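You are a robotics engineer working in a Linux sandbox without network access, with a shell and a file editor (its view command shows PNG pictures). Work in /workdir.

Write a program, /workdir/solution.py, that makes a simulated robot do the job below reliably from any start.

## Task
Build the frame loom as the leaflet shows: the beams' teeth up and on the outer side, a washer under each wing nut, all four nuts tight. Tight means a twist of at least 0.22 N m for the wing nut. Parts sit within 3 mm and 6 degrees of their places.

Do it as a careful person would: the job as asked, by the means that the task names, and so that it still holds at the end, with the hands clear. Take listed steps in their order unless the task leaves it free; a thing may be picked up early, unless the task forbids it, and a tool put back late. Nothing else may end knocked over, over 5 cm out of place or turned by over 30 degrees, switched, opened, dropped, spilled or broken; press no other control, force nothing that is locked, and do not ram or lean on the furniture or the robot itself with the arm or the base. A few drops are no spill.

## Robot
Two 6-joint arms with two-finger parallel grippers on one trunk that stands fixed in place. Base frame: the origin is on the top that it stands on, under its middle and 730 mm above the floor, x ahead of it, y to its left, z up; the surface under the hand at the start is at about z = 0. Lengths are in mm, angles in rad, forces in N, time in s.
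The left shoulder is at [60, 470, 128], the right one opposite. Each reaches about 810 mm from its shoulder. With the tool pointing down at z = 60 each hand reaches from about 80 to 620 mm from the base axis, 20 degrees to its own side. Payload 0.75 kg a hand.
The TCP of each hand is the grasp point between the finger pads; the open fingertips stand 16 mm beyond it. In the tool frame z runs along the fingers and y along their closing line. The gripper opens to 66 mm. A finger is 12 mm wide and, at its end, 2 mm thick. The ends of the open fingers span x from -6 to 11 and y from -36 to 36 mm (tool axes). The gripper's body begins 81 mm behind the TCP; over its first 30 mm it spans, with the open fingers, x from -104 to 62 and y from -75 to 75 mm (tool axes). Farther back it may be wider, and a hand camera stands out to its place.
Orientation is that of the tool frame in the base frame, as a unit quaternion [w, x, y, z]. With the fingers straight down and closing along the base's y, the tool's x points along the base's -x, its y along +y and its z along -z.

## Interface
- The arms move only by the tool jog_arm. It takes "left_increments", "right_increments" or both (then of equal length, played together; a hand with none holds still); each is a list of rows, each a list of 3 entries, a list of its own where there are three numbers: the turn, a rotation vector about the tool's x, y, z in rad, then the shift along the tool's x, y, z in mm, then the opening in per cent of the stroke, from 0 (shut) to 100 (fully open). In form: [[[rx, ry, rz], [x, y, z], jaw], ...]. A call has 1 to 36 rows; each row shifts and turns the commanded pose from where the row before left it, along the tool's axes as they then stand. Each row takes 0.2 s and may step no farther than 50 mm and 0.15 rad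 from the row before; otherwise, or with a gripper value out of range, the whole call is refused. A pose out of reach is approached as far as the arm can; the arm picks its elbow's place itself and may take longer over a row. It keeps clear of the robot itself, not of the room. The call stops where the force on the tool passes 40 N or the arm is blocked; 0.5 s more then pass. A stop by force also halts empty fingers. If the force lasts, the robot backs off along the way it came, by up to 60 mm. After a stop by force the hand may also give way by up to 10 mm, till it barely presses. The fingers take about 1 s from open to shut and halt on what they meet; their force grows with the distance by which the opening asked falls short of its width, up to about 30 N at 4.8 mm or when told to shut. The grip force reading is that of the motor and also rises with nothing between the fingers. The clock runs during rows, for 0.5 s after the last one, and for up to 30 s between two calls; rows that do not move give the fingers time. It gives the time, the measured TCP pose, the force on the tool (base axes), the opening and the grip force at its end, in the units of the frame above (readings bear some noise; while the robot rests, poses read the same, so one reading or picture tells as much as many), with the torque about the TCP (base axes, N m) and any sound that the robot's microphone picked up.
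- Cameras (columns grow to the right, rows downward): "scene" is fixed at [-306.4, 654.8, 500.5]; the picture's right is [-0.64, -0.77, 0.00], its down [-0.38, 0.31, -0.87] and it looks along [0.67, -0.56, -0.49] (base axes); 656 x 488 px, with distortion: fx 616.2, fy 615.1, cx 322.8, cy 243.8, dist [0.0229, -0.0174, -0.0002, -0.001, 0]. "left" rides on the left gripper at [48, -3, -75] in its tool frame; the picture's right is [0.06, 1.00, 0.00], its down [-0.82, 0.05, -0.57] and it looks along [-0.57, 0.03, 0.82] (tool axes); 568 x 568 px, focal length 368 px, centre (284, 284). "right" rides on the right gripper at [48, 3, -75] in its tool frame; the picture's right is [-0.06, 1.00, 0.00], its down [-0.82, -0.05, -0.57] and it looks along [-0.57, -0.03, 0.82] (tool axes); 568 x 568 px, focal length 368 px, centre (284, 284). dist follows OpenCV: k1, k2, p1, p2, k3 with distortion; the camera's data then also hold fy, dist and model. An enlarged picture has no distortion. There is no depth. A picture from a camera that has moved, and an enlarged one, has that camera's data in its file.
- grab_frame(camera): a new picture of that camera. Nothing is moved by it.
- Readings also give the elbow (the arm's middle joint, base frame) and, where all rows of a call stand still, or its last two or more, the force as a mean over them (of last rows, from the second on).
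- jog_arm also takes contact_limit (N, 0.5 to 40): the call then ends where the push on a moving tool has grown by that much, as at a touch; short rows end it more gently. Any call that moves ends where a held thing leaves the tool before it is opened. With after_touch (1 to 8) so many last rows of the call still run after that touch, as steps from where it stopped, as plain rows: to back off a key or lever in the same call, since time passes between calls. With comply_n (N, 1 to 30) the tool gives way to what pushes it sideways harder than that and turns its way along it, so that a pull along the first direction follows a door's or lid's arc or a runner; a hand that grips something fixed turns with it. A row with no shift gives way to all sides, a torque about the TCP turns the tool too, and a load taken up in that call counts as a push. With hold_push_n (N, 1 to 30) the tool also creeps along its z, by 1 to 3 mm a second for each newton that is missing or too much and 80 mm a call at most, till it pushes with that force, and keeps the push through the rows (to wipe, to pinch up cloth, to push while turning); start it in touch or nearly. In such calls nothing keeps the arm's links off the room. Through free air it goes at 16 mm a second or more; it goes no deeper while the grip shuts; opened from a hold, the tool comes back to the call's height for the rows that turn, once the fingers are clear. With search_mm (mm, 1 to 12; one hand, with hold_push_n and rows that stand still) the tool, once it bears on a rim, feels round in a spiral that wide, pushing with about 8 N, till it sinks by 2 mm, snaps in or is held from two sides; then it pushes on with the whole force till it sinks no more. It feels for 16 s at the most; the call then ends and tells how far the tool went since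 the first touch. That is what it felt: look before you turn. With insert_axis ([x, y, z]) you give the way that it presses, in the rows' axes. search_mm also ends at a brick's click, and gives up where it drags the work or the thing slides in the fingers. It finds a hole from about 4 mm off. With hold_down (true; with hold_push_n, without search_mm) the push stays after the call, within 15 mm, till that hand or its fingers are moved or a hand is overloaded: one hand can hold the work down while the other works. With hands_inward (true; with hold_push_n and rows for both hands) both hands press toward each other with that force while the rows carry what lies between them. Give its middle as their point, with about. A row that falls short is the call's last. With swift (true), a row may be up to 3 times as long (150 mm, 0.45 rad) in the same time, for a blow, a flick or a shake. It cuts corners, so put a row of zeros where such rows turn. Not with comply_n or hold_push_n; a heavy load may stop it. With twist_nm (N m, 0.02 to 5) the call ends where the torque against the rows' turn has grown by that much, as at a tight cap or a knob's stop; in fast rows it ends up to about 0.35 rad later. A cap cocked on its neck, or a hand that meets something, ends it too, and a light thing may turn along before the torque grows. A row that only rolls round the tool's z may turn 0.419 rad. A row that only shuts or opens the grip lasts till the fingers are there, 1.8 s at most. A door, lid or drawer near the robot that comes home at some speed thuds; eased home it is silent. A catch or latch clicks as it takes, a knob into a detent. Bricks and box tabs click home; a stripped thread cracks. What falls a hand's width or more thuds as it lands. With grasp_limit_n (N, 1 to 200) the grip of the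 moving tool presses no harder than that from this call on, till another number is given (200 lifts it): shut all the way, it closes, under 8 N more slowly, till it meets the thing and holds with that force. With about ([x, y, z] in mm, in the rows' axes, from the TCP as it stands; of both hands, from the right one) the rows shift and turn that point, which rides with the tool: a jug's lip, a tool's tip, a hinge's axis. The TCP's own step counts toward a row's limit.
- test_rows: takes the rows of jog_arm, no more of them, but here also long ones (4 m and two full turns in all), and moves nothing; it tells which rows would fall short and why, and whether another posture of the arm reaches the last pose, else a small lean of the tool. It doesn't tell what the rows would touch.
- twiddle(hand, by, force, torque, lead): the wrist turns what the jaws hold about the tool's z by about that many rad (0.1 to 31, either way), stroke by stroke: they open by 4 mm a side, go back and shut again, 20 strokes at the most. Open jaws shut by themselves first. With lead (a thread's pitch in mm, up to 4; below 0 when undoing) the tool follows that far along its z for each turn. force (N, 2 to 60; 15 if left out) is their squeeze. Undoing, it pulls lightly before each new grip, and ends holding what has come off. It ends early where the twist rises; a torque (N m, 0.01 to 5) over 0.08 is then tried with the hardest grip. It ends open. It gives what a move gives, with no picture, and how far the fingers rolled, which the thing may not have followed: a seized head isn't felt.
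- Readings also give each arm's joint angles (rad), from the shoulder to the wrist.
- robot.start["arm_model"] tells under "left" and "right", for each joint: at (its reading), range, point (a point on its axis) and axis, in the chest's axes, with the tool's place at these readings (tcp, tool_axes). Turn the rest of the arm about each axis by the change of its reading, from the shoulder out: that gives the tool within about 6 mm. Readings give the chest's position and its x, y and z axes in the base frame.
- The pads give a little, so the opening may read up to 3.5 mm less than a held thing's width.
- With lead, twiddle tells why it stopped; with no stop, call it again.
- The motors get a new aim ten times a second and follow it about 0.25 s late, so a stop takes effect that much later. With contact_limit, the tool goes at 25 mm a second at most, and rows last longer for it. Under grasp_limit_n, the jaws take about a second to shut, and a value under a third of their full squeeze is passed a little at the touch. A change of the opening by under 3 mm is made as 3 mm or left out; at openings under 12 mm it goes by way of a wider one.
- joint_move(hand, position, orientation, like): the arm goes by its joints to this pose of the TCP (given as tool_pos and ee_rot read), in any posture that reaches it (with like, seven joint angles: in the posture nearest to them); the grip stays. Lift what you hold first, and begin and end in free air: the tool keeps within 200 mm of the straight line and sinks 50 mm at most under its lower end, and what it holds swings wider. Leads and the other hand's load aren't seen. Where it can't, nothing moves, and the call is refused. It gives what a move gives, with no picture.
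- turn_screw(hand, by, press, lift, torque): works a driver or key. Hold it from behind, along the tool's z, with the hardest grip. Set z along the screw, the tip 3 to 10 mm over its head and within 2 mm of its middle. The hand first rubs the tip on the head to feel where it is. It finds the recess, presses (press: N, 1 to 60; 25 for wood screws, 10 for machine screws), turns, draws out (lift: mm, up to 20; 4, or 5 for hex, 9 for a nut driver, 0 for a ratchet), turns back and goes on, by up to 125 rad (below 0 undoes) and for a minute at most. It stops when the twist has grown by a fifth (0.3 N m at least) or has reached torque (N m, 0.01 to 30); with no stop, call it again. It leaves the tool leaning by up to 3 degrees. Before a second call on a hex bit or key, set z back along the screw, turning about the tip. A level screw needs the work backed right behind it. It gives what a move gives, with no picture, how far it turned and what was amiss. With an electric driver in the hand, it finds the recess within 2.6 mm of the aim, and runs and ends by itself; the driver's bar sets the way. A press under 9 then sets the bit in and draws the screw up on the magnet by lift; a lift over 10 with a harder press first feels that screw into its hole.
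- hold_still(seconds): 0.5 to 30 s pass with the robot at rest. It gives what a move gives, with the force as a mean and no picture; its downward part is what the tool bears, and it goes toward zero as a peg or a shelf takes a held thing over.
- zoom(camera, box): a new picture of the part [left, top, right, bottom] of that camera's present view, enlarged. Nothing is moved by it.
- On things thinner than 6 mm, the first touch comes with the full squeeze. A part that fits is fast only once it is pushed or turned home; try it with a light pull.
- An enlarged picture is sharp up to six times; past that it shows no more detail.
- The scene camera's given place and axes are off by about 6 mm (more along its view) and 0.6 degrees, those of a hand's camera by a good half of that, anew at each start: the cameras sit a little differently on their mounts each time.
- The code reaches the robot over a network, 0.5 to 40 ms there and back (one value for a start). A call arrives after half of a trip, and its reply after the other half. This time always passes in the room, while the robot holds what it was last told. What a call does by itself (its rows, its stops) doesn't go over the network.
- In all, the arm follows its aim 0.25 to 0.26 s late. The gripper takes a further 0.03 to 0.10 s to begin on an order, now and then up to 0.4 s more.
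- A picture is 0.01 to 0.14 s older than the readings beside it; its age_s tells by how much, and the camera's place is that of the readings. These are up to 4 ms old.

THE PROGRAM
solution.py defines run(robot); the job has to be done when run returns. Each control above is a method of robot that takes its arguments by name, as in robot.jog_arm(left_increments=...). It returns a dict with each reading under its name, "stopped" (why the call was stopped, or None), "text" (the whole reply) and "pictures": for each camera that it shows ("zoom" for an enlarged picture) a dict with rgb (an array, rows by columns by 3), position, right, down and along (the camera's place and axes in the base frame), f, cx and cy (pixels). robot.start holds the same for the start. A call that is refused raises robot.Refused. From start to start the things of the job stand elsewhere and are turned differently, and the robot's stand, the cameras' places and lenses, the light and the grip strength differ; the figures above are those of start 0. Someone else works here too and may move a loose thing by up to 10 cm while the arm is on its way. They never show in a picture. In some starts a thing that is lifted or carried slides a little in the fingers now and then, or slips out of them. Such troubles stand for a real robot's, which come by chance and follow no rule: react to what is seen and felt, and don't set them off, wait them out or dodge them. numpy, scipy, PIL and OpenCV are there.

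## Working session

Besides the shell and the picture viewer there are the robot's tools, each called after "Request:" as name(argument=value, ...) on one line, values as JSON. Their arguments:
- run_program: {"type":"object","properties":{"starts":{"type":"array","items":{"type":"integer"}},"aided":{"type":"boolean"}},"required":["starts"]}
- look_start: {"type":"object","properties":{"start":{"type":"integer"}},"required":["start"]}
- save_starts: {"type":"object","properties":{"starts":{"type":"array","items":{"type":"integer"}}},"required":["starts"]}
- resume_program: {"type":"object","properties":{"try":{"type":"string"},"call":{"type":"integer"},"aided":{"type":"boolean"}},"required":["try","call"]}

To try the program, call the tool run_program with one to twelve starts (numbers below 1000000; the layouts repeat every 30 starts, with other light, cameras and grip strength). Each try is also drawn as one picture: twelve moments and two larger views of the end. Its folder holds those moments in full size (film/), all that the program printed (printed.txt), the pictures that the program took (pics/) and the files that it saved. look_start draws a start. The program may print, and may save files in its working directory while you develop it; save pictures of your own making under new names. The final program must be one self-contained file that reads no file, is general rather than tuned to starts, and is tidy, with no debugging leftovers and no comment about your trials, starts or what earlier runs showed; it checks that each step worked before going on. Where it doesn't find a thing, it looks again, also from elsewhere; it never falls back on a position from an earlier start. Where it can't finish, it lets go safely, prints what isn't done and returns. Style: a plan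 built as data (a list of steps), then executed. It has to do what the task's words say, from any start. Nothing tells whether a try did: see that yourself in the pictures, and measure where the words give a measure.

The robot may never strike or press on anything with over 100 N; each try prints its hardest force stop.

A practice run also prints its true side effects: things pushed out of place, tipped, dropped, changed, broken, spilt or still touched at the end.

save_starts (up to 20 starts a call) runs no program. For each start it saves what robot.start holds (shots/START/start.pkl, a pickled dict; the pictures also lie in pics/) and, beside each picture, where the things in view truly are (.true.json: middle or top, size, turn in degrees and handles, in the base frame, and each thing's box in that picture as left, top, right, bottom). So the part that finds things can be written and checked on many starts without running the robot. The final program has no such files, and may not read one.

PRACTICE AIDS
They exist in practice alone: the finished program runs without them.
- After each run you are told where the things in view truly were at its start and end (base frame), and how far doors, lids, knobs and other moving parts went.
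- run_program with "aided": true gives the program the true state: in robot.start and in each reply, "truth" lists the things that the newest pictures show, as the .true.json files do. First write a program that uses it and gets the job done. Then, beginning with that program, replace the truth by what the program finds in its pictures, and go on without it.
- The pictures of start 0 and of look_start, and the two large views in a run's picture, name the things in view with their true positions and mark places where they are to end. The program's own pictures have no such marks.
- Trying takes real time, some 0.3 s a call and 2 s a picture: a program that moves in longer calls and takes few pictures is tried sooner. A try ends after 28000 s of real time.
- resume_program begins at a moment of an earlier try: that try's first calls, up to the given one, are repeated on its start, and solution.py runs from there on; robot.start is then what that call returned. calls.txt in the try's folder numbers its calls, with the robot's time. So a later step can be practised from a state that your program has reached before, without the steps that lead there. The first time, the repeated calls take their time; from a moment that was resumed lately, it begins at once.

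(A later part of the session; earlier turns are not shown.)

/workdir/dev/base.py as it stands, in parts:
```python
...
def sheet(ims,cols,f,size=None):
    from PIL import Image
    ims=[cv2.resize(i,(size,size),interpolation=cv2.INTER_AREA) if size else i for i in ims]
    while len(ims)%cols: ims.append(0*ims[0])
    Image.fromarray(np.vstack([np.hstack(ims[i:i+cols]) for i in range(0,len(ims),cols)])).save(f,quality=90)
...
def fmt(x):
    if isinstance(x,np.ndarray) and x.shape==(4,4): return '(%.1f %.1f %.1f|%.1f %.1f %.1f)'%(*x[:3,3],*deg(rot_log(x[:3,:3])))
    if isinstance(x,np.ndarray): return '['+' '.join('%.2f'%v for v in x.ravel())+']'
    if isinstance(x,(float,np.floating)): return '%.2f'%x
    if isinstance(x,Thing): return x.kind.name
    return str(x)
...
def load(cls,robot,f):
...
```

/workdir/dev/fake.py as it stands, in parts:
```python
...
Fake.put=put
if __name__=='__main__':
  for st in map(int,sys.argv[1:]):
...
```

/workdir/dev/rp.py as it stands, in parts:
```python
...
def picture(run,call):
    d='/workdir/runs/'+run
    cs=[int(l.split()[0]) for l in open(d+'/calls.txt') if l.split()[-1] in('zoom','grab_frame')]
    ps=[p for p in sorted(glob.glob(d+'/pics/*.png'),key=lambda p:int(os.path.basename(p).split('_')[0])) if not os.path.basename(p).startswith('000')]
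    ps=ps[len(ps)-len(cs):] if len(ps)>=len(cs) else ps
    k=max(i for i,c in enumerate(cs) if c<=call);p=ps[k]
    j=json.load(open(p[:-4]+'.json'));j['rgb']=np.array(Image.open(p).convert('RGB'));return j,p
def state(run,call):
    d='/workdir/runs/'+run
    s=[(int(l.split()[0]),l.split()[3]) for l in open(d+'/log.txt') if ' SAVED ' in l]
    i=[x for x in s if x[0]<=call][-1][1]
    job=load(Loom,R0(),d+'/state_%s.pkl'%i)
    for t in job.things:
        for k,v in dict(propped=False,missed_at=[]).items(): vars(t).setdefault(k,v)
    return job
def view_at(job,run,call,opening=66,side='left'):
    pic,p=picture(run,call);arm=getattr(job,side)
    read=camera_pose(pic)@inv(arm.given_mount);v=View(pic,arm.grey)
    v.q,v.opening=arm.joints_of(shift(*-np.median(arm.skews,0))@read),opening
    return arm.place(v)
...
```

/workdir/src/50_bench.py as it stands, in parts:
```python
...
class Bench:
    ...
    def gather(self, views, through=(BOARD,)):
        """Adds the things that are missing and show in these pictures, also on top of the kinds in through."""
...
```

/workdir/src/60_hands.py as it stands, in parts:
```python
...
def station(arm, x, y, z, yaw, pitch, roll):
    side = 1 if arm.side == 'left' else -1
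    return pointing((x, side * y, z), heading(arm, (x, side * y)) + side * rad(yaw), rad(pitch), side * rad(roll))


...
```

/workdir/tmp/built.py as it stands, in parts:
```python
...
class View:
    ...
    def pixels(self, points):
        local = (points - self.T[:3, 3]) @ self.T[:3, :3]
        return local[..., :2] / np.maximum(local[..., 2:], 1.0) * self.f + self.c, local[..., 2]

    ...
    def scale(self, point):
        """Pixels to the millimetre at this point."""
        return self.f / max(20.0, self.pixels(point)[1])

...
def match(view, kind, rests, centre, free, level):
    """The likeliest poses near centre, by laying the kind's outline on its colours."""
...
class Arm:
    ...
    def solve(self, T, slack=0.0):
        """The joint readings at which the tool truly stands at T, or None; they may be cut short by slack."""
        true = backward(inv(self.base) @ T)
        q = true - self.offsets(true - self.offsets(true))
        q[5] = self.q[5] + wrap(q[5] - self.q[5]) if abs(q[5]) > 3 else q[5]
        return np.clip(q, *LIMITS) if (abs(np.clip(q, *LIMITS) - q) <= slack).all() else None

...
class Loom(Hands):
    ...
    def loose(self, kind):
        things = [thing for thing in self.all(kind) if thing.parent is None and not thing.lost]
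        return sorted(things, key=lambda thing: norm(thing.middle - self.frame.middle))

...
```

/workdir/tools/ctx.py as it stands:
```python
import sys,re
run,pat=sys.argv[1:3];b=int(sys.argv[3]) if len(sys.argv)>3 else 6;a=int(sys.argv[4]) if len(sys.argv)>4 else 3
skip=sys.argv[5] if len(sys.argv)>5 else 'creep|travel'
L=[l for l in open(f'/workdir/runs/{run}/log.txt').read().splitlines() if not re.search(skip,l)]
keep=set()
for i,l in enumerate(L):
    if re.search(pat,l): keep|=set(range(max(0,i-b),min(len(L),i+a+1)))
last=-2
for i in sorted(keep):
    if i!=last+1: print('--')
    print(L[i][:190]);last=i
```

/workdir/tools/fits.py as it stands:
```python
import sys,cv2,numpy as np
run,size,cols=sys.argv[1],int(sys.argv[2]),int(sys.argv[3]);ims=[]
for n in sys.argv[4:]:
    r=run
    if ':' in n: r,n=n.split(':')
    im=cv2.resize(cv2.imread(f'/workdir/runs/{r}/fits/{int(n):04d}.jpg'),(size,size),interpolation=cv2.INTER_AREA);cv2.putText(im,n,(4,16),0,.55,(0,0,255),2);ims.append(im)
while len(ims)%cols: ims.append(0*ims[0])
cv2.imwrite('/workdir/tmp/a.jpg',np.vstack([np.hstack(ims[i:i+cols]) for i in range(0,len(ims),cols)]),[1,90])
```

```bash
cd /workdir && cat > dev/t43.py <<'EOF'
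exec(open('/workdir/dev/rp.py').read())
for st in (48,44,18):
    try: start=pickle.load(open(f'shots/{st}/start.pkl','rb'))
    except Exception as e: print(e);continue
    class R: pass
    R.start=start
    for side in ('left','right'):
        a=Arm(R,side);print(st,side,fmt(a.read),a.q,np.array(start[side+'_joint angles']),a.shoulder[:3,3])
        g=a.solve(station(a,*PARKED));print('   goal',g)
EOF
sleep 5; python3 dev/t43.py; grep -n "found\|doubt" runs/034_start42/log.txt | cut -c1-200
```

```text
48 left (366.0 310.6 260.8|-0.2 -179.0 -0.7) [-0.48 -0.03  1.5  -0.    1.69 -0.48] [ 0.48 -0.03  0.    1.5   0.    1.7   0.48] [ 59.9 470.  128. ]
   goal [ 0.   -0.53  2.06  0.    1.61  0.  ]
48 right (351.4 -20.9 196.7|0.9 -178.7 3.0) [ 1.    0.92  0.2  -0.    2.07  0.99] [0.99 0.92 0.   0.19 0.   2.07 0.98] [  59.9 -470.   128. ]
   goal [ 0.   -0.53  2.06  0.    1.61  0.  ]
44 left (316.5 274.4 319.6|-0.2 -179.3 -0.9) [-0.65 -0.07  1.34  0.    1.88 -0.65] [ 0.65 -0.07  0.    1.34  0.    1.89  0.65] [ 60.  469.9 128. ]
   goal [ 0.   -0.53  2.06  0.    1.61  0.  ]
44 right (285.1 -39.7 256.3|0.7 -179.3 1.8) [1.09 0.56 0.65 0.   1.95 1.08] [1.09 0.56 0.   0.66 0.   1.95 1.08] [  60.  -470.1  128. ]
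   goal [ 0.   -0.53  2.06  0.    1.61  0.  ]
18 left (319.4 270.6 256.5|-0.4 -179.1 -1.1) [-0.65 -0.09  1.58 -0.    1.67 -0.65] [ 0.66 -0.09  0.    1.58  0.    1.67  0.65] [ 59.8 470.  128. ]
   goal [ 0.   -0.53  2.06  0.    1.61  0.  ]
18 right (347.5 -46.9 210.4|0.9 -179.1 1.8) [0.97 0.64 0.67 0.   1.86 0.96] [0.97 0.64 0.   0.68 0.   1.85 0.96] [  59.8 -470.   128. ]
   goal [ 0.   -0.53  2.06  0.    1.61  0.  ]
128:245 t322 doubt wing nut 0.76 0.52 0.64
129:245 t322 found washer (361.8 -84.1 8.0|-0.0 -0.0 -0.0) 1.00 1.00 False [-0.69 -0.59 7.92] TRUE off [-0.84 -1.89 0.22] tilt 0
142:263 t340 doubt wing nut 0.79 0.53 0.71
145:267 t349 doubt wing nut 0.74 0.60 0.96
146:267 t349 doubt wing nut 0.70 0.56 0.76
147:267 t349 found washer (353.1 -67.5 -0.0|0.1 0.0 0.0) 1.00 1.00 False [3.00 13.02 -0.07] TRUE off [-0.06 -1.50 0.24] tilt 180
221:360 t460 found washer (390.6 191.6 -0.1|0.0 0.0 0.0) 1.00 1.00 False [3.56 0.95 -0.29] TRUE off [-0.59 -1.57 0.29] tilt 0
266:413 t523 doubt wing nut 0.70 0.53 0.87
267:413 t523 doubt wing nut 0.56 0.58 0.77
268:413 t523 found washer (368.3 399.6 3.2|-0.0 -1.9 0.0) 0.75 0.85 True [106.26 432.66 3.04] TRUE off [62.70 -79.61 33.00] tilt 0
272:419 t532 found washer (745.8 382.7 0.0|-0.0 0.0 0.0) 1.00 1.00 False [377.52 -16.94 -3.18] TRUE off [-314.84 -62.67 36.18] tilt 0
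```

```bash
cd /workdir && python3 - <<'EOF'
import pickle
s=pickle.load(open('shots/48/start.pkl','rb'));print(s['arm_model']['right']['range'])
EOF
python3 tools/ctx.py 034_start42 "CHAOS" 1 12 "creep|ALIGN" | tail -22; cat > dev/t44.py <<'EOF'
exec(open('/workdir/dev/rp.py').read())
ims=[];kind=WASHER
for a in sys.argv[1:]:
    run,call=a.split(':');call=int(call)
    job=state(run,call);pic,p=picture(run,call);side='right' if 'right' in p else 'left';v=view_at(job,run,call,side=side)
    t=job.loose(kind)[0];t.lost=True;TRACE.clear();t0=time.time()
    job.gather([v]);job.gather([v],BEARERS)
    print(run,call,p[-12:],'lost' if t.lost else fmt(t.T),t.propped,'%.1fs'%(time.time()-t0),[('%.2f %.2f sh%.2f fi%.2f n%d '%(x[1],x[8],x[2],x[3],x[4])+fmt(x[5].round())) for x in TRACE if x[0]==kind.name and x[1]>.3])
    im=v.rgb.copy()
    for x in TRACE:
        if x[0]==kind.name and x[1]>.3: cv2.circle(im,tuple(v.pixels(x[5])[0].round().astype(int).tolist()),int(16*v.scale(x[5])),(0,255,0) if x[1]>.5 and x[3]>.55 else (255,0,0))
    ims.append(im)
sheet(ims,3,'/workdir/tmp/a.jpg',520)
EOF
python3 dev/t44.py 034_start42:413 034_start42:419 034_start42:410
```

```text
[[-3.05433, 3.05433], [-1.81514, 1.22173], [0.0, 0.0], [0.03491, 3.10669], [-3.05433, 3.05433], [-1.8326, 2.19911], [-3.05433, 3.05433]]
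368 t468 grip error (0.9 -0.3 -3.1|0.1 0.1 0.0)
369 t469 opening 15.80 18
369 t469 travel left (427.8 318.0 83.3|-159.3 -83.6 0.3) room 14.00 2
373 t475 fit washer share 0.84 firm 0.82 154 [-1.55 -2.10 0.01 2.46 -1.56 0.00]
373 t475 in hand (1.5 -0.1 16.6|0.0 -177.0 -0.1)
374 t475 fit frame share 1.00 firm 1.00 109 [-0.16 -0.15 -0.18 -0.08 -0.19 -0.17]
385 t488 PECK washer (0, 0) 1.10 [-1.10 0.50 7.30]
--
404 t510 travel right (141.0 -8.5 79.1|156.5 -88.1 1.0) room 14.00 1
406 t515 CHAOS washer (263.0 -31.5 42.7|-0.9 -1.1 91.5)
407 t516 TROUBLE washer 3 chaos 
410 t519 travel right (283.6 -99.1 260.9|141.4 -89.8 24.9) room 14.00 1
413 t523 doubt wing nut 0.70 0.53 0.87
413 t523 doubt wing nut 0.56 0.58 0.77
413 t523 found washer (368.3 399.6 3.2|-0.0 -1.9 0.0) 0.75 0.85 True [106.26 432.66 3.04] TRUE off [62.70 -79.61 33.00] tilt 0
413 t523 travel right (260.0 -470.0 230.0|0.0 -180.0 0.0) room 14.00 1
414 t528 travel left (371.4 399.6 61.3|0.0 180.0 -0.0) room 14.00 1
417 t531 fit washer share 0.00 firm 0.02 0 [0.00 0.00 0.00 0.00 0.00 0.00]
419 t532 found washer (745.8 382.7 0.0|-0.0 0.0 0.0) 1.00 1.00 False [377.52 -16.94 -3.18] TRUE off [-314.84 -62.67 36.18] tilt 0
419 t532 TROUBLE washer 3 the washer is not where it was 
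422 t534 travel left (260.0 470.0 230.0|0.0 -180.0 0.0) room 14.00 1
423 t536 travel right (489.4 -110.2 75.1|-2.9 160.0 0.5) room 14.00 1
034_start42 413 56_right.png (368.6 399.5 3.4|-0.0 -2.4 -0.0) True 0.1s ['0.80 0.85 sh0.57 fi0.66 n4 [369.00 399.00 4.00]']
034_start42 419 463_left.png (745.9 382.7 0.0|-0.0 0.0 0.0) False 0.2s ['1.00 1.00 sh0.50 fi0.89 n4 [746.00 383.00 1.00]']
034_start42 410 440_zoom.png lost False 0.2s ['0.79 0.67 sh0.98 fi0.46 n206 [359.00 -65.00 1.00]', '0.79 0.67 sh0.98 fi0.46 n206 [359.00 -65.00 1.00]']
```

View /workdir/tmp/a.jpg

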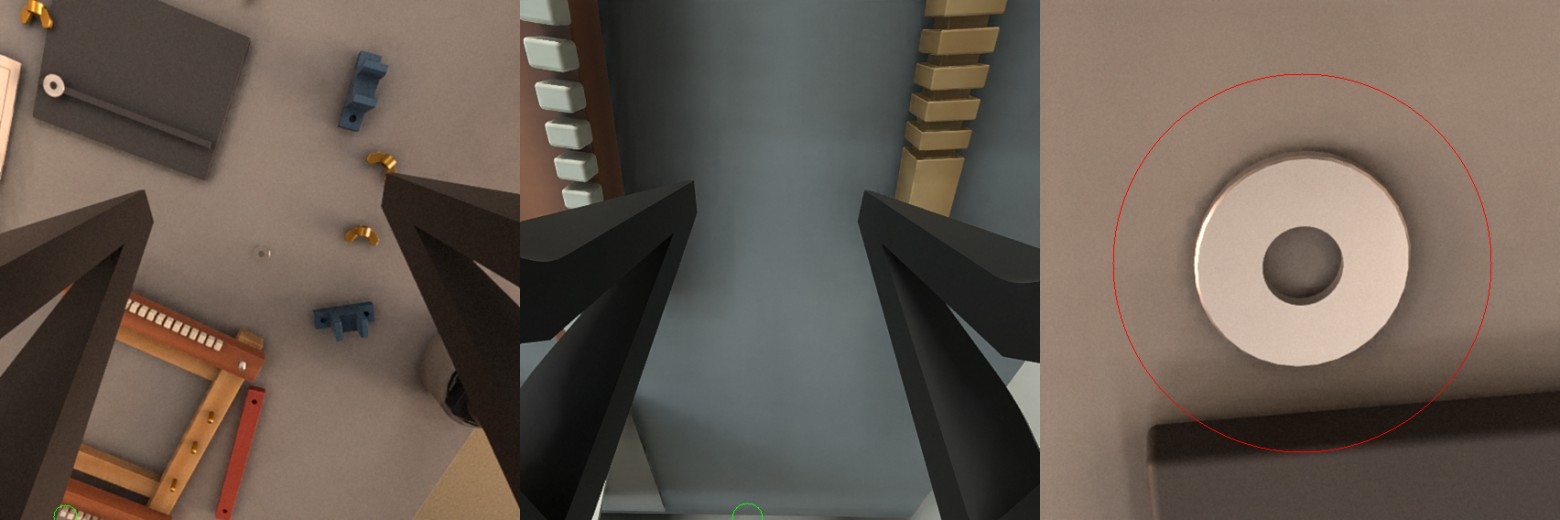

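```bash
cd /workdir && python3 - <<'EOF'
import glob,re,collections,numpy as np
H=collections.defaultdict(list);F=[]
for f in glob.glob('runs/03[1-4]_*/log.txt')+glob.glob('runs/02[3-8]_*/log.txt'):
    L=[l for l in open(f) if 'creep' not in l]
    for i,l in enumerate(L):
        m=re.match(r'\d+ t\d+ PECK (.*?) \(.*\) (\S+)',l)
        if m and i+1<len(L) and ' HOME ' in L[i+1]:
            p=L[i+1].split();H[m.group(1)].append(float(p[4])-float(p[3]))
        if ' fit frame' in l and ' in hand' in L[i-1]:
            v=list(map(float,l.split('[')[1].split(']')[0].split()));F.append((abs(v[2]),f[5:-8],l.split()[0],v[:3],l.split()[5:9]))
for k,v in H.items(): print(k,len(v),np.percentile(v,[5,50,90,99]).round(1),np.sort(v)[-5:])
F.sort(reverse=True);print(len(F),np.percentile([f[0] for f in F],[50,90,99]));[print(f) for f in F[:12]]
EOF
python3 tools/fits.py 034_start44 500 3 104 117 140
```

```text
lease stick 35 [-0.2  0.6  1.   1.2] [0.95 0.98 1.01 1.02 1.23]
heddle block 69 [-0.2  0.5  1.2  2.9] [1.27 1.34 1.36 2.11 4.55]
heddle bar 31 [0.1 0.6 1.1 1.4] [1.06 1.1  1.13 1.34 1.42]
warp beam 118 [0.  0.8 1.6 4. ] [2.06 2.19 2.62 4.31 5.77]
washer 97 [-0.2  0.5  0.8  1.2] [0.92 1.08 1.17 1.2  1.21]
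724 [0.37   1.087  1.9993]
(6.59, '028_start3', '294', [-5.24, 1.68, 6.59], ['0.94', 'firm', '0.94', '125'])
(6.19, '024_start5', '1086', [-6.31, 1.99, 6.19], ['0.95', '121', '[-6.31', '1.99'])
(4.85, '031_start1', '128', [-4.04, -1.87, -4.85], ['0.99', 'firm', '0.99', '110'])
(4.7, '031_start1', '105', [4.54, 2.08, 4.7], ['1.00', 'firm', '1.00', '85'])
(3.7, '034_start44', '104', [4.02, 2.13, 3.7], ['1.00', 'firm', '1.00', '83'])
(2.93, '032_start39', '562', [1.31, -0.26, -2.93], ['0.99', 'firm', '0.98', '187'])
(2.11, '023_start8', '181', [1.54, 0.3, -2.11], ['1.00', '120', '[1.54', '0.30'])
(2.02, '032_start33', '478', [0.17, 0.12, 2.02], ['0.99', 'firm', '0.99', '142'])
(1.93, '032_start39', '463', [0.01, 0.04, 1.93], ['0.98', 'firm', '0.84', '135'])
(1.86, '032_start37', '437', [0.1, 0.14, 1.86], ['0.94', 'firm', '0.88', '138'])
(1.71, '028_start29', '121', [-1.65, -0.76, -1.71], ['1.00', 'firm', '1.00', '127'])
(1.71, '028_start29', '105', [1.23, 1.0, 1.71], ['1.00', 'firm', '1.00', '123'])
```

View /workdir/tmp/a.jpg

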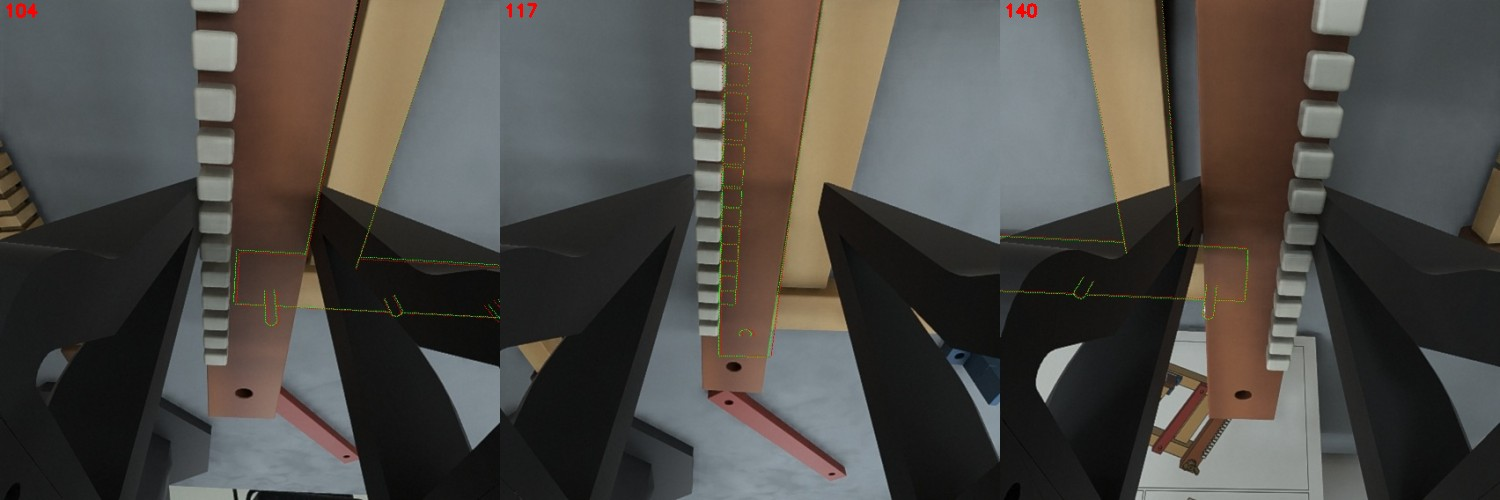

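```bash
cd /workdir && python3 - <<'EOF'
import cv2,numpy as np
ims=[cv2.resize(cv2.imread(f'runs/{r}/fits/{n:04d}.jpg'),(400,400)) for r,n in (('028_start3',294),('024_start5',1086),('032_start39',562),('032_start39',463))]
cv2.imwrite('tmp/a.jpg',np.hstack(ims))
EOF
grep -v "creep\|travel" runs/028_start3/log.txt | awk '$1>=285 && $1<=312' | cut -c1-150; grep "found\|CHAOS\|TROUBLE\|DRAG\|MOVE\|TIP" runs/034_start45/log.txt | cut -c1-190 | head -42
```

```text
287 t364 ALIGN 0.52 0.32
287 t364 grip error (0.2 0.3 -0.3|-0.2 0.4 0.1)
288 t365 opening 18.80 20
293 t369 fit heddle block share 0.83 firm 0.75 214 [-0.11 -1.22 -0.11 -2.28 -0.03 0.17]
293 t369 in hand (1.5 -0.1 28.1|179.9 -0.3 4.2)
294 t369 fit frame share 0.94 firm 0.94 125 [-5.24 1.68 6.59 0.00 0.26 -0.07]
299 t375 ALIGN 0.81 -0.32
300 t377 PECK heddle block (0, 0) 1.38 [-0.50 -1.10 3.90]
301 t377 CHAOS heddle block (445.0 256.0 37.6|-0.4 0.8 90.3)
302 t378 TROUBLE heddle block 1 chaos 
308 t384 found heddle block (445.6 256.9 21.1|0.1 0.2 -89.3) 0.77 0.71 False [0.55 1.66 20.64] TRUE off [0.41 0.20 -1.14] tilt 0
311 t387 fit heddle block share 0.85 firm 0.65 348 [0.32 -0.04 -0.26 -0.35 -0.26 -0.28]
190 t251 MOVE heddle block right [131.33 -216.18 19.80] -> (210.0 -54.0 0.0|0.0 0.0 166.3)
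203 t272 TROUBLE washer 1 stopped in row 1 (right hand): the held thing left the tool; the commanded pose is now the measured one 
209 t278 found heddle block (206.7 -70.2 -0.1|0.2 -0.1 -14.0) 0.99 0.98 False [-7.85 -11.96 -0.31] TRUE off [-0.65 0.30 0.15] tilt 0
209 t278 MOVE heddle block right [206.65 -70.30 19.85] -> (210.0 -54.0 0.0|0.0 0.0 -14.0)
229 t299 MOVE heddle block left [211.08 -54.61 20.00] -> (210.0 -54.0 0.0|0.0 0.0 -14.3)
262 t348 CHAOS washer (244.4 -62.2 64.9|0.1 -0.2 -43.8)
263 t349 TROUBLE washer 1 chaos 
269 t354 found washer (251.6 -64.4 -0.1|-0.0 0.0 -0.0) 1.00 1.00 False [6.66 -3.30 -0.15] TRUE off [-0.57 0.39 0.27] tilt 0
280 t369 CHAOS washer (199.7 -48.4 68.1|0.4 -0.4 -14.8)
281 t370 TROUBLE washer 1 chaos 
287 t375 found washer (200.9 -48.6 40.0|-0.0 -0.0 -0.0) 1.00 1.00 False [1.58 -0.01 39.85] TRUE off [-0.88 0.62 0.21] tilt 0
299 t393 CHAOS washer (208.7 122.9 98.6|-0.7 -0.1 20.1)
300 t394 TROUBLE washer 1 chaos 
306 t399 found washer (208.6 209.2 -0.1|-0.0 0.0 0.0) 1.00 1.00 False [-0.41 86.28 -0.28] TRUE off [0.40 0.76 0.28] tilt 0
322 t419 CHAOS washer (387.5 -73.6 62.3|-0.3 -0.3 -81.8)
323 t420 TROUBLE washer 1 chaos 
344 t440 TROUBLE washer 1 the washer is not where it was 
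359 t465 found washer (274.4 299.6 35.7|-0.0 0.0 -0.0) 0.57 0.71 False [-79.93 317.51 35.71] TRUE off [-65.36 -89.63 -35.51] tilt 0
411 t524 DRAG washer left [208.60 209.24 0.72] [20.00 0.00 0.00]
427 t540 found washer (223.6 204.6 -0.9|0.2 0.1 -0.0) 1.00 1.00 False [-5.01 -4.64 -0.87] TRUE off [0.42 1.40 1.07] tilt 0
427 t540 TROUBLE washer 2 the washer is not where it was 
430 t543 MOVE washer left [223.58 204.60 -0.07] -> (174.0 6.0 0.0|0.0 -0.0 -30.0)
442 t556 TROUBLE washer 2 the fingers missed the washer 
445 t559 MOVE washer left [223.51 205.38 -0.01] -> (270.0 -30.0 0.0|0.0 0.0 -120.0)
448 t562 TROUBLE washer 2 there is no room to take the washer 
479 t591 DRAG washer left [251.57 -64.39 0.73] [10.00 17.32 0.00]
497 t616 TROUBLE washer 3 the washer is not where it was 
504 t629 found washer (254.4 -57.0 -0.1|-0.0 0.0 -0.0) 1.00 1.00 False [-7.19 -9.93 -0.06] TRUE off [-0.38 -0.00 0.26] tilt 0
537 t672 MOVE washer left [274.36 299.63 36.51] -> (174.0 30.0 0.0|0.0 -0.0 60.0)
542 t677 TROUBLE washer 4 the washer is not where it was 
575 t732 found wing nut (390.7 -115.2 15.0|46.5 86.8 63.3) 0.84 0.82 False [-2.16 2.98 -0.01] TRUE off [0.53 0.12 0.28] tilt 90
578 t735 found washer (269.3 7.1 35.7|-0.0 0.0 -0.0) 0.58 0.49 False [-5.03 -292.58 -0.03] TRUE off [-37.33 1.95 0.53] tilt 0
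584 t750 found washer (-98.3 -111.3 1.5|-1.3 -5.7 0.0) 0.59 0.68 True [-367.63 -118.32 -34.20] TRUE off [330.38 120.25 34.73] tilt 0
584 t750 TROUBLE washer 4 the washer is not where it was 
584 t750 MOVE heddle block right [212.27 -54.63 20.26] -> (210.0 -54.0 0.0|0.0 0.0 -15.0)
613 t790 TROUBLE washer 4 the washer is not where it was 
653 t860 found washer (288.8 11.1 35.7|-0.0 0.0 -0.0) 0.75 0.79 False [387.07 122.32 34.21] TRUE off [-56.76 -2.05 0.51] tilt 0
659 t869 TROUBLE washer 4 the washer is not where it was 
668 t884 found washer (367.8 27.3 35.7|0.0 0.0 -0.0) 0.60 0.80 False [79.07 16.21 0.01] TRUE off [-10.83 -104.27 -12.50] tilt 90
673 t892 found washer (-94.3 -157.8 -0.6|-3.1 -1.0 0.0) 0.75 0.84 True [-462.10 -185.05 -36.26] TRUE off [326.28 166.74 36.76] tilt 0
673 t892 TROUBLE washer 4 the washer is not where it was 
680 t906 TROUBLE washer 4 the washer is not where it was 
```

View /workdir/tmp/a.jpg

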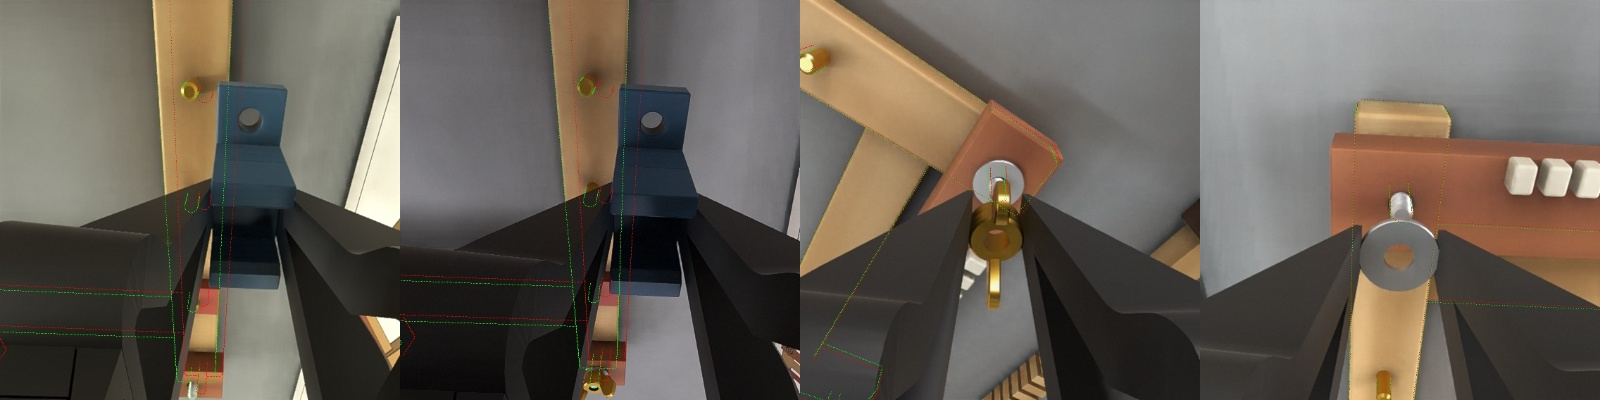

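```bash
cd /workdir && cat > dev/t45.py <<'EOF'
exec(open('/workdir/dev/rp.py').read())
def views(run,c0,c1):
    d='/workdir/runs/'+run
    cs=[int(l.split()[0]) for l in open(d+'/calls.txt') if l.split()[-1]=='grab_frame']
    for c in cs:
        if c0<=c<=c1:
            job=state(run,c);pic,p=picture(run,c);side='right' if 'right' in p else 'left'
            yield c,job,view_at(job,run,c,side=side)
if __name__=='__main__':
  ims=[]
  for run,c0,c1,P in (('034_start45',324,760,(357,-77,24)),('034_start51',760,1100,(287,-43,7)),('034_start42',411,415,(262,-33,1))):
    n=0
    for c,job,v in views(run,c0,c1):
        at,d=v.pixels(np.array(P,float))
        if d>20 and (at>25).all() and (at<543).all() and not v.blocked[int(at[1]),int(at[0])] and n<8:
            r=35*v.scale(np.array(P,float));im=cv2.resize(cv2.getRectSubPix(v.rgb,(int(2*r),int(2*r)),tuple(at)),(190,190),interpolation=cv2.INTER_CUBIC);cv2.putText(im,str(c),(2,12),0,.45,(255,255,0));ims.append(im);n+=1
  sheet(ims,8,'/workdir/tmp/a.jpg')
EOF
python3 dev/t45.py; grep "found\|CHAOS\|DRAG\|MOVE\|TIP" runs/034_start51/log.txt | cut -c1-170 | head -30
```

```text
116 t174 MOVE lease stick left [166.05 55.65 4.50] -> (138.0 54.0 0.0|0.0 0.0 179.4)
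185 t250 MOVE heddle block right [129.85 -145.75 19.85] -> (270.0 -18.0 0.0|-0.0 0.0 150.2)
219 t291 CHAOS washer (291.5 -50.5 66.7|0.4 -0.6 -166.3)
226 t296 found washer (412.4 365.6 0.2|-0.7 -0.7 0.0) 0.88 0.89 True [120.72 415.65 0.16] TRUE off [-125.38 -409.59 5.97] tilt 50
232 t306 found washer (542.6 64.0 -0.1|-0.0 -0.0 -0.0) 1.00 1.00 False [130.23 -301.56 -0.30] TRUE off [-93.62 -199.02 16.26] tilt 0
304 t401 CHAOS washer (369.7 -86.4 65.0|0.2 -0.5 -135.3)
311 t406 found washer (370.1 -87.0 8.0|-0.0 -0.0 -0.0) 1.00 1.00 False [0.35 0.73 7.88] TRUE off [-4.13 1.00 0.22] tilt 0
352 t455 found washer (360.1 101.9 -0.0|0.0 -0.0 -0.0) 1.00 1.00 False [-0.50 3.29 -0.09] TRUE off [-4.12 1.07 0.24] tilt 0
397 t511 CHAOS washer (319.2 37.6 66.7|0.6 0.7 109.8)
434 t568 found washer (292.5 -41.2 0.0|0.0 -0.0 -0.0) 1.00 1.00 False [-26.20 -79.79 -0.11] TRUE off [-5.51 -1.76 6.20] tilt 50
434 t568 DRAG washer left [360.12 101.93 0.76] [0.00 20.00 0.00]
451 t593 found washer (360.7 114.9 -0.7|0.1 0.1 -0.0) 1.00 1.00 False [0.54 -7.01 -0.74] TRUE off [-4.67 1.08 0.94] tilt 0
487 t639 found washer (411.7 363.6 0.3|0.0 -0.0 0.0) 0.83 0.83 True [119.19 404.82 0.33] TRUE off [17.30 -74.58 35.86] tilt 0
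532 t707 found washer (292.7 -41.1 0.0|0.0 -0.0 -0.0) 1.00 1.00 False [-118.96 -404.71 -0.33] TRUE off [-5.74 -1.87 6.19] tilt 50
576 t792 found washer (252.2 55.4 35.2|-0.0 -0.0 0.0) 0.73 0.79 False [-40.53 96.49 35.24] TRUE off [62.79 -17.36 7.96] tilt 0
611 t860 found washer (328.4 36.8 36.6|0.2 0.4 -0.0) 0.53 0.54 True [76.19 -18.52 1.38] TRUE off [-13.40 1.16 6.58] tilt 0
622 t873 CHAOS washer (311.4 31.3 76.0|-1.1 7.1 16.3)
640 t901 found washer (298.5 3.4 -0.0|0.0 -0.0 0.0) 1.00 1.00 False [-12.88 -26.27 -1.17] TRUE off [-4.52 1.63 0.23] tilt 0
699 t982 found washer (243.7 57.6 36.2|-0.0 -0.0 0.0) 1.00 1.00 False [-298.92 -6.43 36.26] TRUE off [-37.70 14.42 0.01] tilt 0
747 t1067 found washer (292.6 -41.2 0.0|0.0 -0.0 0.0) 1.00 1.00 False [48.95 -98.79 -36.18] TRUE off [-5.65 -1.79 6.19] tilt 50
787 t1147 found washer (292.5 -41.5 0.0|0.0 -0.0 -0.0) 1.00 1.00 False [-0.18 -0.25 -0.00] TRUE off [-5.47 -1.54 6.19] tilt 50
822 t1208 found washer (243.5 56.4 36.1|-2.0 -0.2 0.0) 0.75 0.84 True [-49.00 97.88 36.11] TRUE off [-37.47 15.55 0.09] tilt 0
831 t1229 found washer (321.8 329.3 35.4|0.0 -0.0 -0.0) 0.56 0.75 False [78.32 272.83 -0.75] TRUE off [-59.79 -3.25 0.84] tilt 0
875 t1295 found washer (252.2 55.0 36.2|-0.0 -0.0 -0.0) 0.86 0.92 False [-69.56 -274.23 0.83] TRUE off [-46.23 16.98 0.01] tilt 0
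924 t1376 found washer (250.9 55.1 36.3|-4.6 -1.2 -0.0) 0.86 0.90 True [-1.31 0.07 0.14] TRUE off [-44.90 16.85 -0.13] tilt 0
930 t1387 found washer (390.3 313.3 35.3|-0.0 0.0 0.0) 0.78 0.81 False [139.35 258.18 -0.99] TRUE off [38.73 -24.26 0.86] tilt 0
981 t1471 found washer (259.5 52.0 35.9|-7.5 3.3 -0.0) 0.87 0.87 True [-130.77 -261.30 0.55] TRUE off [-53.55 19.93 0.33] tilt 0
1030 t1548 found washer (259.8 52.7 35.3|-8.2 2.2 -0.1) 0.91 0.92 True [0.30 0.73 -0.58] TRUE off [-53.83 19.19 0.91] tilt 0
1106 t1673 found washer (236.5 -70.9 -0.1|-0.0 -0.0 0.0) 0.53 0.62 False [-23.27 -123.62 -35.37] TRUE off [50.47 27.93 6.28] tilt 50
1112 t1680 found washer (475.2 256.6 -0.0|0.0 -0.0 -0.0) 1.00 1.00 False [238.62 327.50 0.05] TRUE off [-46.15 32.43 36.22] tilt 0
```

View /workdir/tmp/a.jpg

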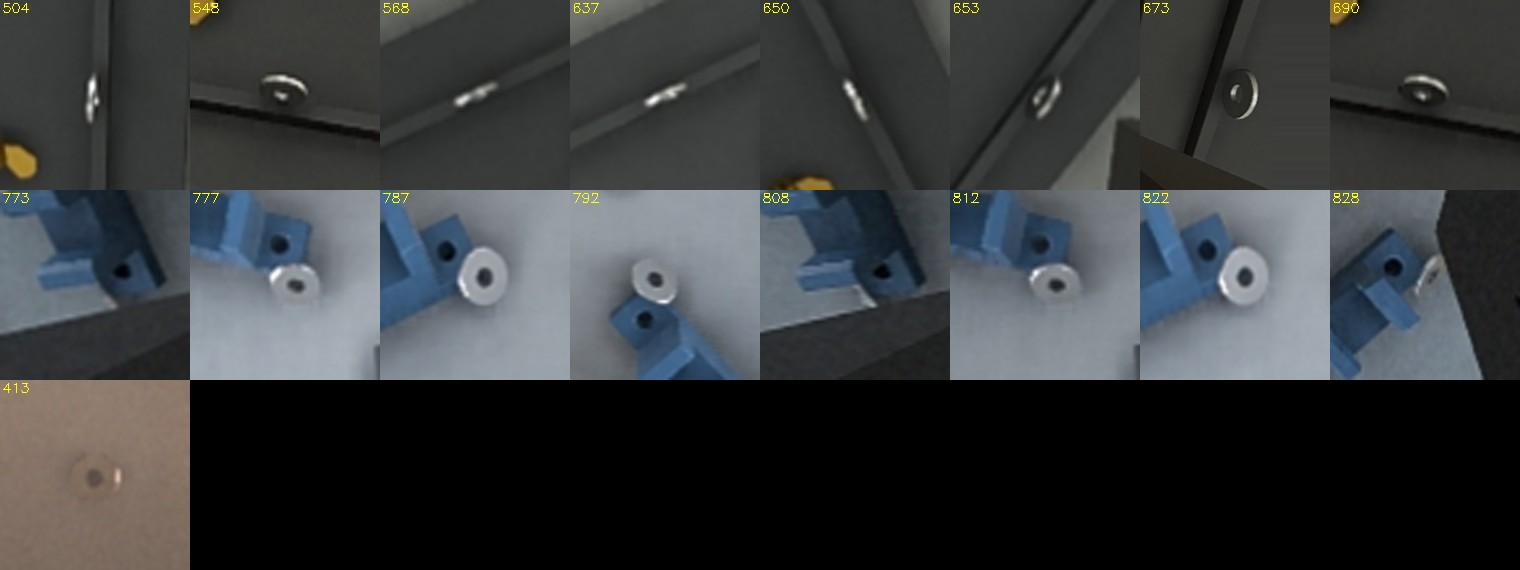

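```bash
cd /workdir && python3 tools/ctx.py 034_start41 "CHAOS" 0 12 "creep|travel"; grep -v "creep\|travel\|ALIGN\|grip err" runs/034_start43/log.txt | awk '$1>560' | cut -c1-175 | tail -42; cat runs/*/log.txt | grep " travel " | awk '{r=$(NF-1); if(r<3)a++; else if(r<8)b++; else if (r<14) c++; else d++} END{print a,b,c,d}'
```

```text
--
190 t268 CHAOS lease stick (335.0 265.3 83.5|29.4 24.4 -96.3)
191 t269 TROUBLE lease stick chaos 
197 t275 found lease stick (338.3 286.5 21.5|4.6 -5.1 80.5) 0.99 0.96 True [2.26 20.52 15.09] TRUE off [2.75 5.02 -0.99] tilt 180
197 t275 DRAG lease stick left [338.25 285.98 25.99] [-17.32 -10.00 0.00]
200 t278 fit lease stick share 1.00 firm 1.00 147 [0.17 -0.38 -0.74 -5.71 0.99 -0.04]
210 t290 fit lease stick share 0.05 firm 0.03 14 [0.54 -0.25 1.08 -4.19 -5.08 1.74]
212 t290 found lease stick (338.2 284.6 18.9|1.1 -1.0 80.5) 0.98 0.98 True [17.19 8.14 -2.57] TRUE off [0.82 4.50 1.56] tilt 180
212 t290 TROUBLE lease stick the lease stick is not where it was 
215 t293 DRAG lease stick left [338.18 284.50 23.44] [-17.32 -10.00 0.00]
218 t296 fit lease stick share 0.97 firm 0.97 244 [0.18 -1.23 -1.82 -2.65 -0.51 0.15]
228 t308 fit lease stick share 0.01 firm 0.02 3 [-0.00 1.02 -0.12 -0.34 0.24 2.35]
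230 t308 TROUBLE lease stick the lease stick is not where it was 
236 t316 found lease stick (335.8 283.9 20.0|2.0 -2.2 80.4) 1.00 1.00 True [14.92 9.33 1.02] TRUE off [2.24 5.27 0.54] tilt 180
573 t843 MOVE wing nut right [424.77 -77.95 5.18] -> (361.6 -58.7 7.0|51.2 -92.0 -92.0)
577 t856 fit wing nut share 0.96 firm 0.93 256 [-0.66 -0.23 -0.32 6.17 -2.55 -0.22]
583 t868 opening 11.20 11
589 t885 fit wing nut share 0.52 firm 0.44 106 [-0.38 0.36 0.74 7.66 2.38 2.01]
591 t885 fit wing nut share 0.84 firm 0.79 139 [-0.27 -0.10 -0.37 -0.53 1.15 0.49]
591 t885 in hand (3.3 4.6 7.0|4.6 -107.9 138.8)
597 t892 STAND wing nut right -36.00 16.00 grip 1 [352.89 -51.82 7.00] -> (272.1 -31.2 1.9|9.7 -16.7 -119.1)
600 t896 fit wing nut share 0.86 firm 0.76 245 [-1.49 -2.00 -0.49 14.11 -9.18 0.57]
606 t904 opening 0.00 35
608 t906 TROUBLE wing nut 3 the fingers missed the wing nut 
611 t909 STAND wing nut left -36.00 16.20 grip 1 [351.34 -53.92 6.46] -> (247.3 -39.8 1.9|16.5 -1.9 -46.5)
615 t919 fit wing nut share 0.88 firm 0.86 203 [5.20 -18.74 0.11 0.33 -0.35 13.98]
615 t919 TROUBLE wing nut 3 the wing nut does not lie as it seemed to 
618 t922 MOVE wing nut right [358.15 -76.24 6.55] -> (355.9 -74.8 7.0|12.6 -121.0 -121.0)
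622 t933 fit wing nut share 0.70 firm 0.68 187 [-1.03 1.39 0.40 -14.60 6.21 1.69]
628 t940 opening 7.30 10
633 t945 fit wing nut share 0.02 firm 0.03 6 [-0.46 -1.41 -0.05 -1.23 0.13 -1.63]
635 t945 fit wing nut share 0.15 firm 0.15 44 [-0.54 -1.39 3.01 -10.04 3.60 3.16]
641 t952 STAND wing nut left -29.00 23.00 grip 1 [355.06 -60.39 7.00] -> (247.8 -39.0 2.7|22.5 -6.0 -29.6)
645 t961 fit wing nut share 0.41 firm 0.30 116 [15.21 7.94 0.00 -11.96 32.97 21.90]
647 t962 found wing nut (370.2 -60.4 12.5|-11.0 -101.8 -83.5) 0.64 0.55 True [12.97 11.81 5.52] TRUE off [6.17 1.51 -3.49] tilt 180
647 t962 TROUBLE wing nut 3 the wing nut is not where it was 
650 t965 STAND wing nut left -36.00 25.60 grip 4 [355.32 -53.71 21.04] -> (266.2 -18.9 3.0|35.9 12.1 166.0)
653 t969 fit wing nut share 0.53 firm 0.50 167 [8.46 0.85 -3.77 21.80 -27.66 38.16]
655 t970 found wing nut (381.4 -58.7 7.3|70.6 -84.9 -77.0) 0.69 0.70 False [11.23 1.69 -5.21] TRUE off [-0.77 5.52 3.00] tilt 180
655 t970 TROUBLE wing nut 3 the wing nut is not where it was 
658 t973 STAND wing nut left -36.00 24.39 grip 1 [369.89 -55.80 5.56] -> (247.9 -38.8 2.9|24.0 -5.8 -33.4)
661 t976 fit wing nut share 0.45 firm 0.44 131 [-2.62 -0.08 -0.41 -5.99 11.62 -5.27]
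663 t977 found wing nut (381.9 -58.6 5.4|71.1 -76.9 -81.4) 0.72 0.70 True [0.46 0.08 -1.94] TRUE off [-1.06 5.79 4.03] tilt 180
663 t977 TROUBLE wing nut 3 the wing nut is not where it was 
666 t980 STAND wing nut left 36.00 18.59 grip 1 [370.12 -56.18 4.83] -> (267.1 -30.0 2.2|13.5 15.2 81.9)
669 t986 fit wing nut share 0.80 firm 0.79 244 [-13.16 3.69 3.58 -133.24 23.68 117.87]
669 t986 TROUBLE wing nut 3 the wing nut does not lie as it seemed to 
672 t989 MOVE wing nut right [367.83 -55.09 17.91] -> (270.0 -30.0 0.0|0.0 0.0 -107.5)
676 t1000 fit wing nut share 0.68 firm 0.68 191 [1.75 2.40 -1.92 -27.94 -17.52 173.85]
682 t1007 opening 12.80 14
687 t1010 fit wing nut share 0.53 firm 0.52 137 [0.07 1.68 -3.74 -1.75 5.62 1.44]
689 t1010 fit wing nut share 0.60 firm 0.58 141 [0.26 0.14 -0.15 0.19 -1.08 -0.40]
689 t1010 in hand (-6.4 -0.5 15.3|-148.9 7.6 -89.8)
689 t1010 TROUBLE wing nut 3 the way leads out of reach 
695 t1016 fit wing nut share 0.60 firm 0.53 143 [0.20 0.10 -0.82 -0.56 0.53 -0.75]
695 t1016 in hand (-6.2 -0.8 16.1|-149.0 6.5 -88.7)
4  13 5859
```

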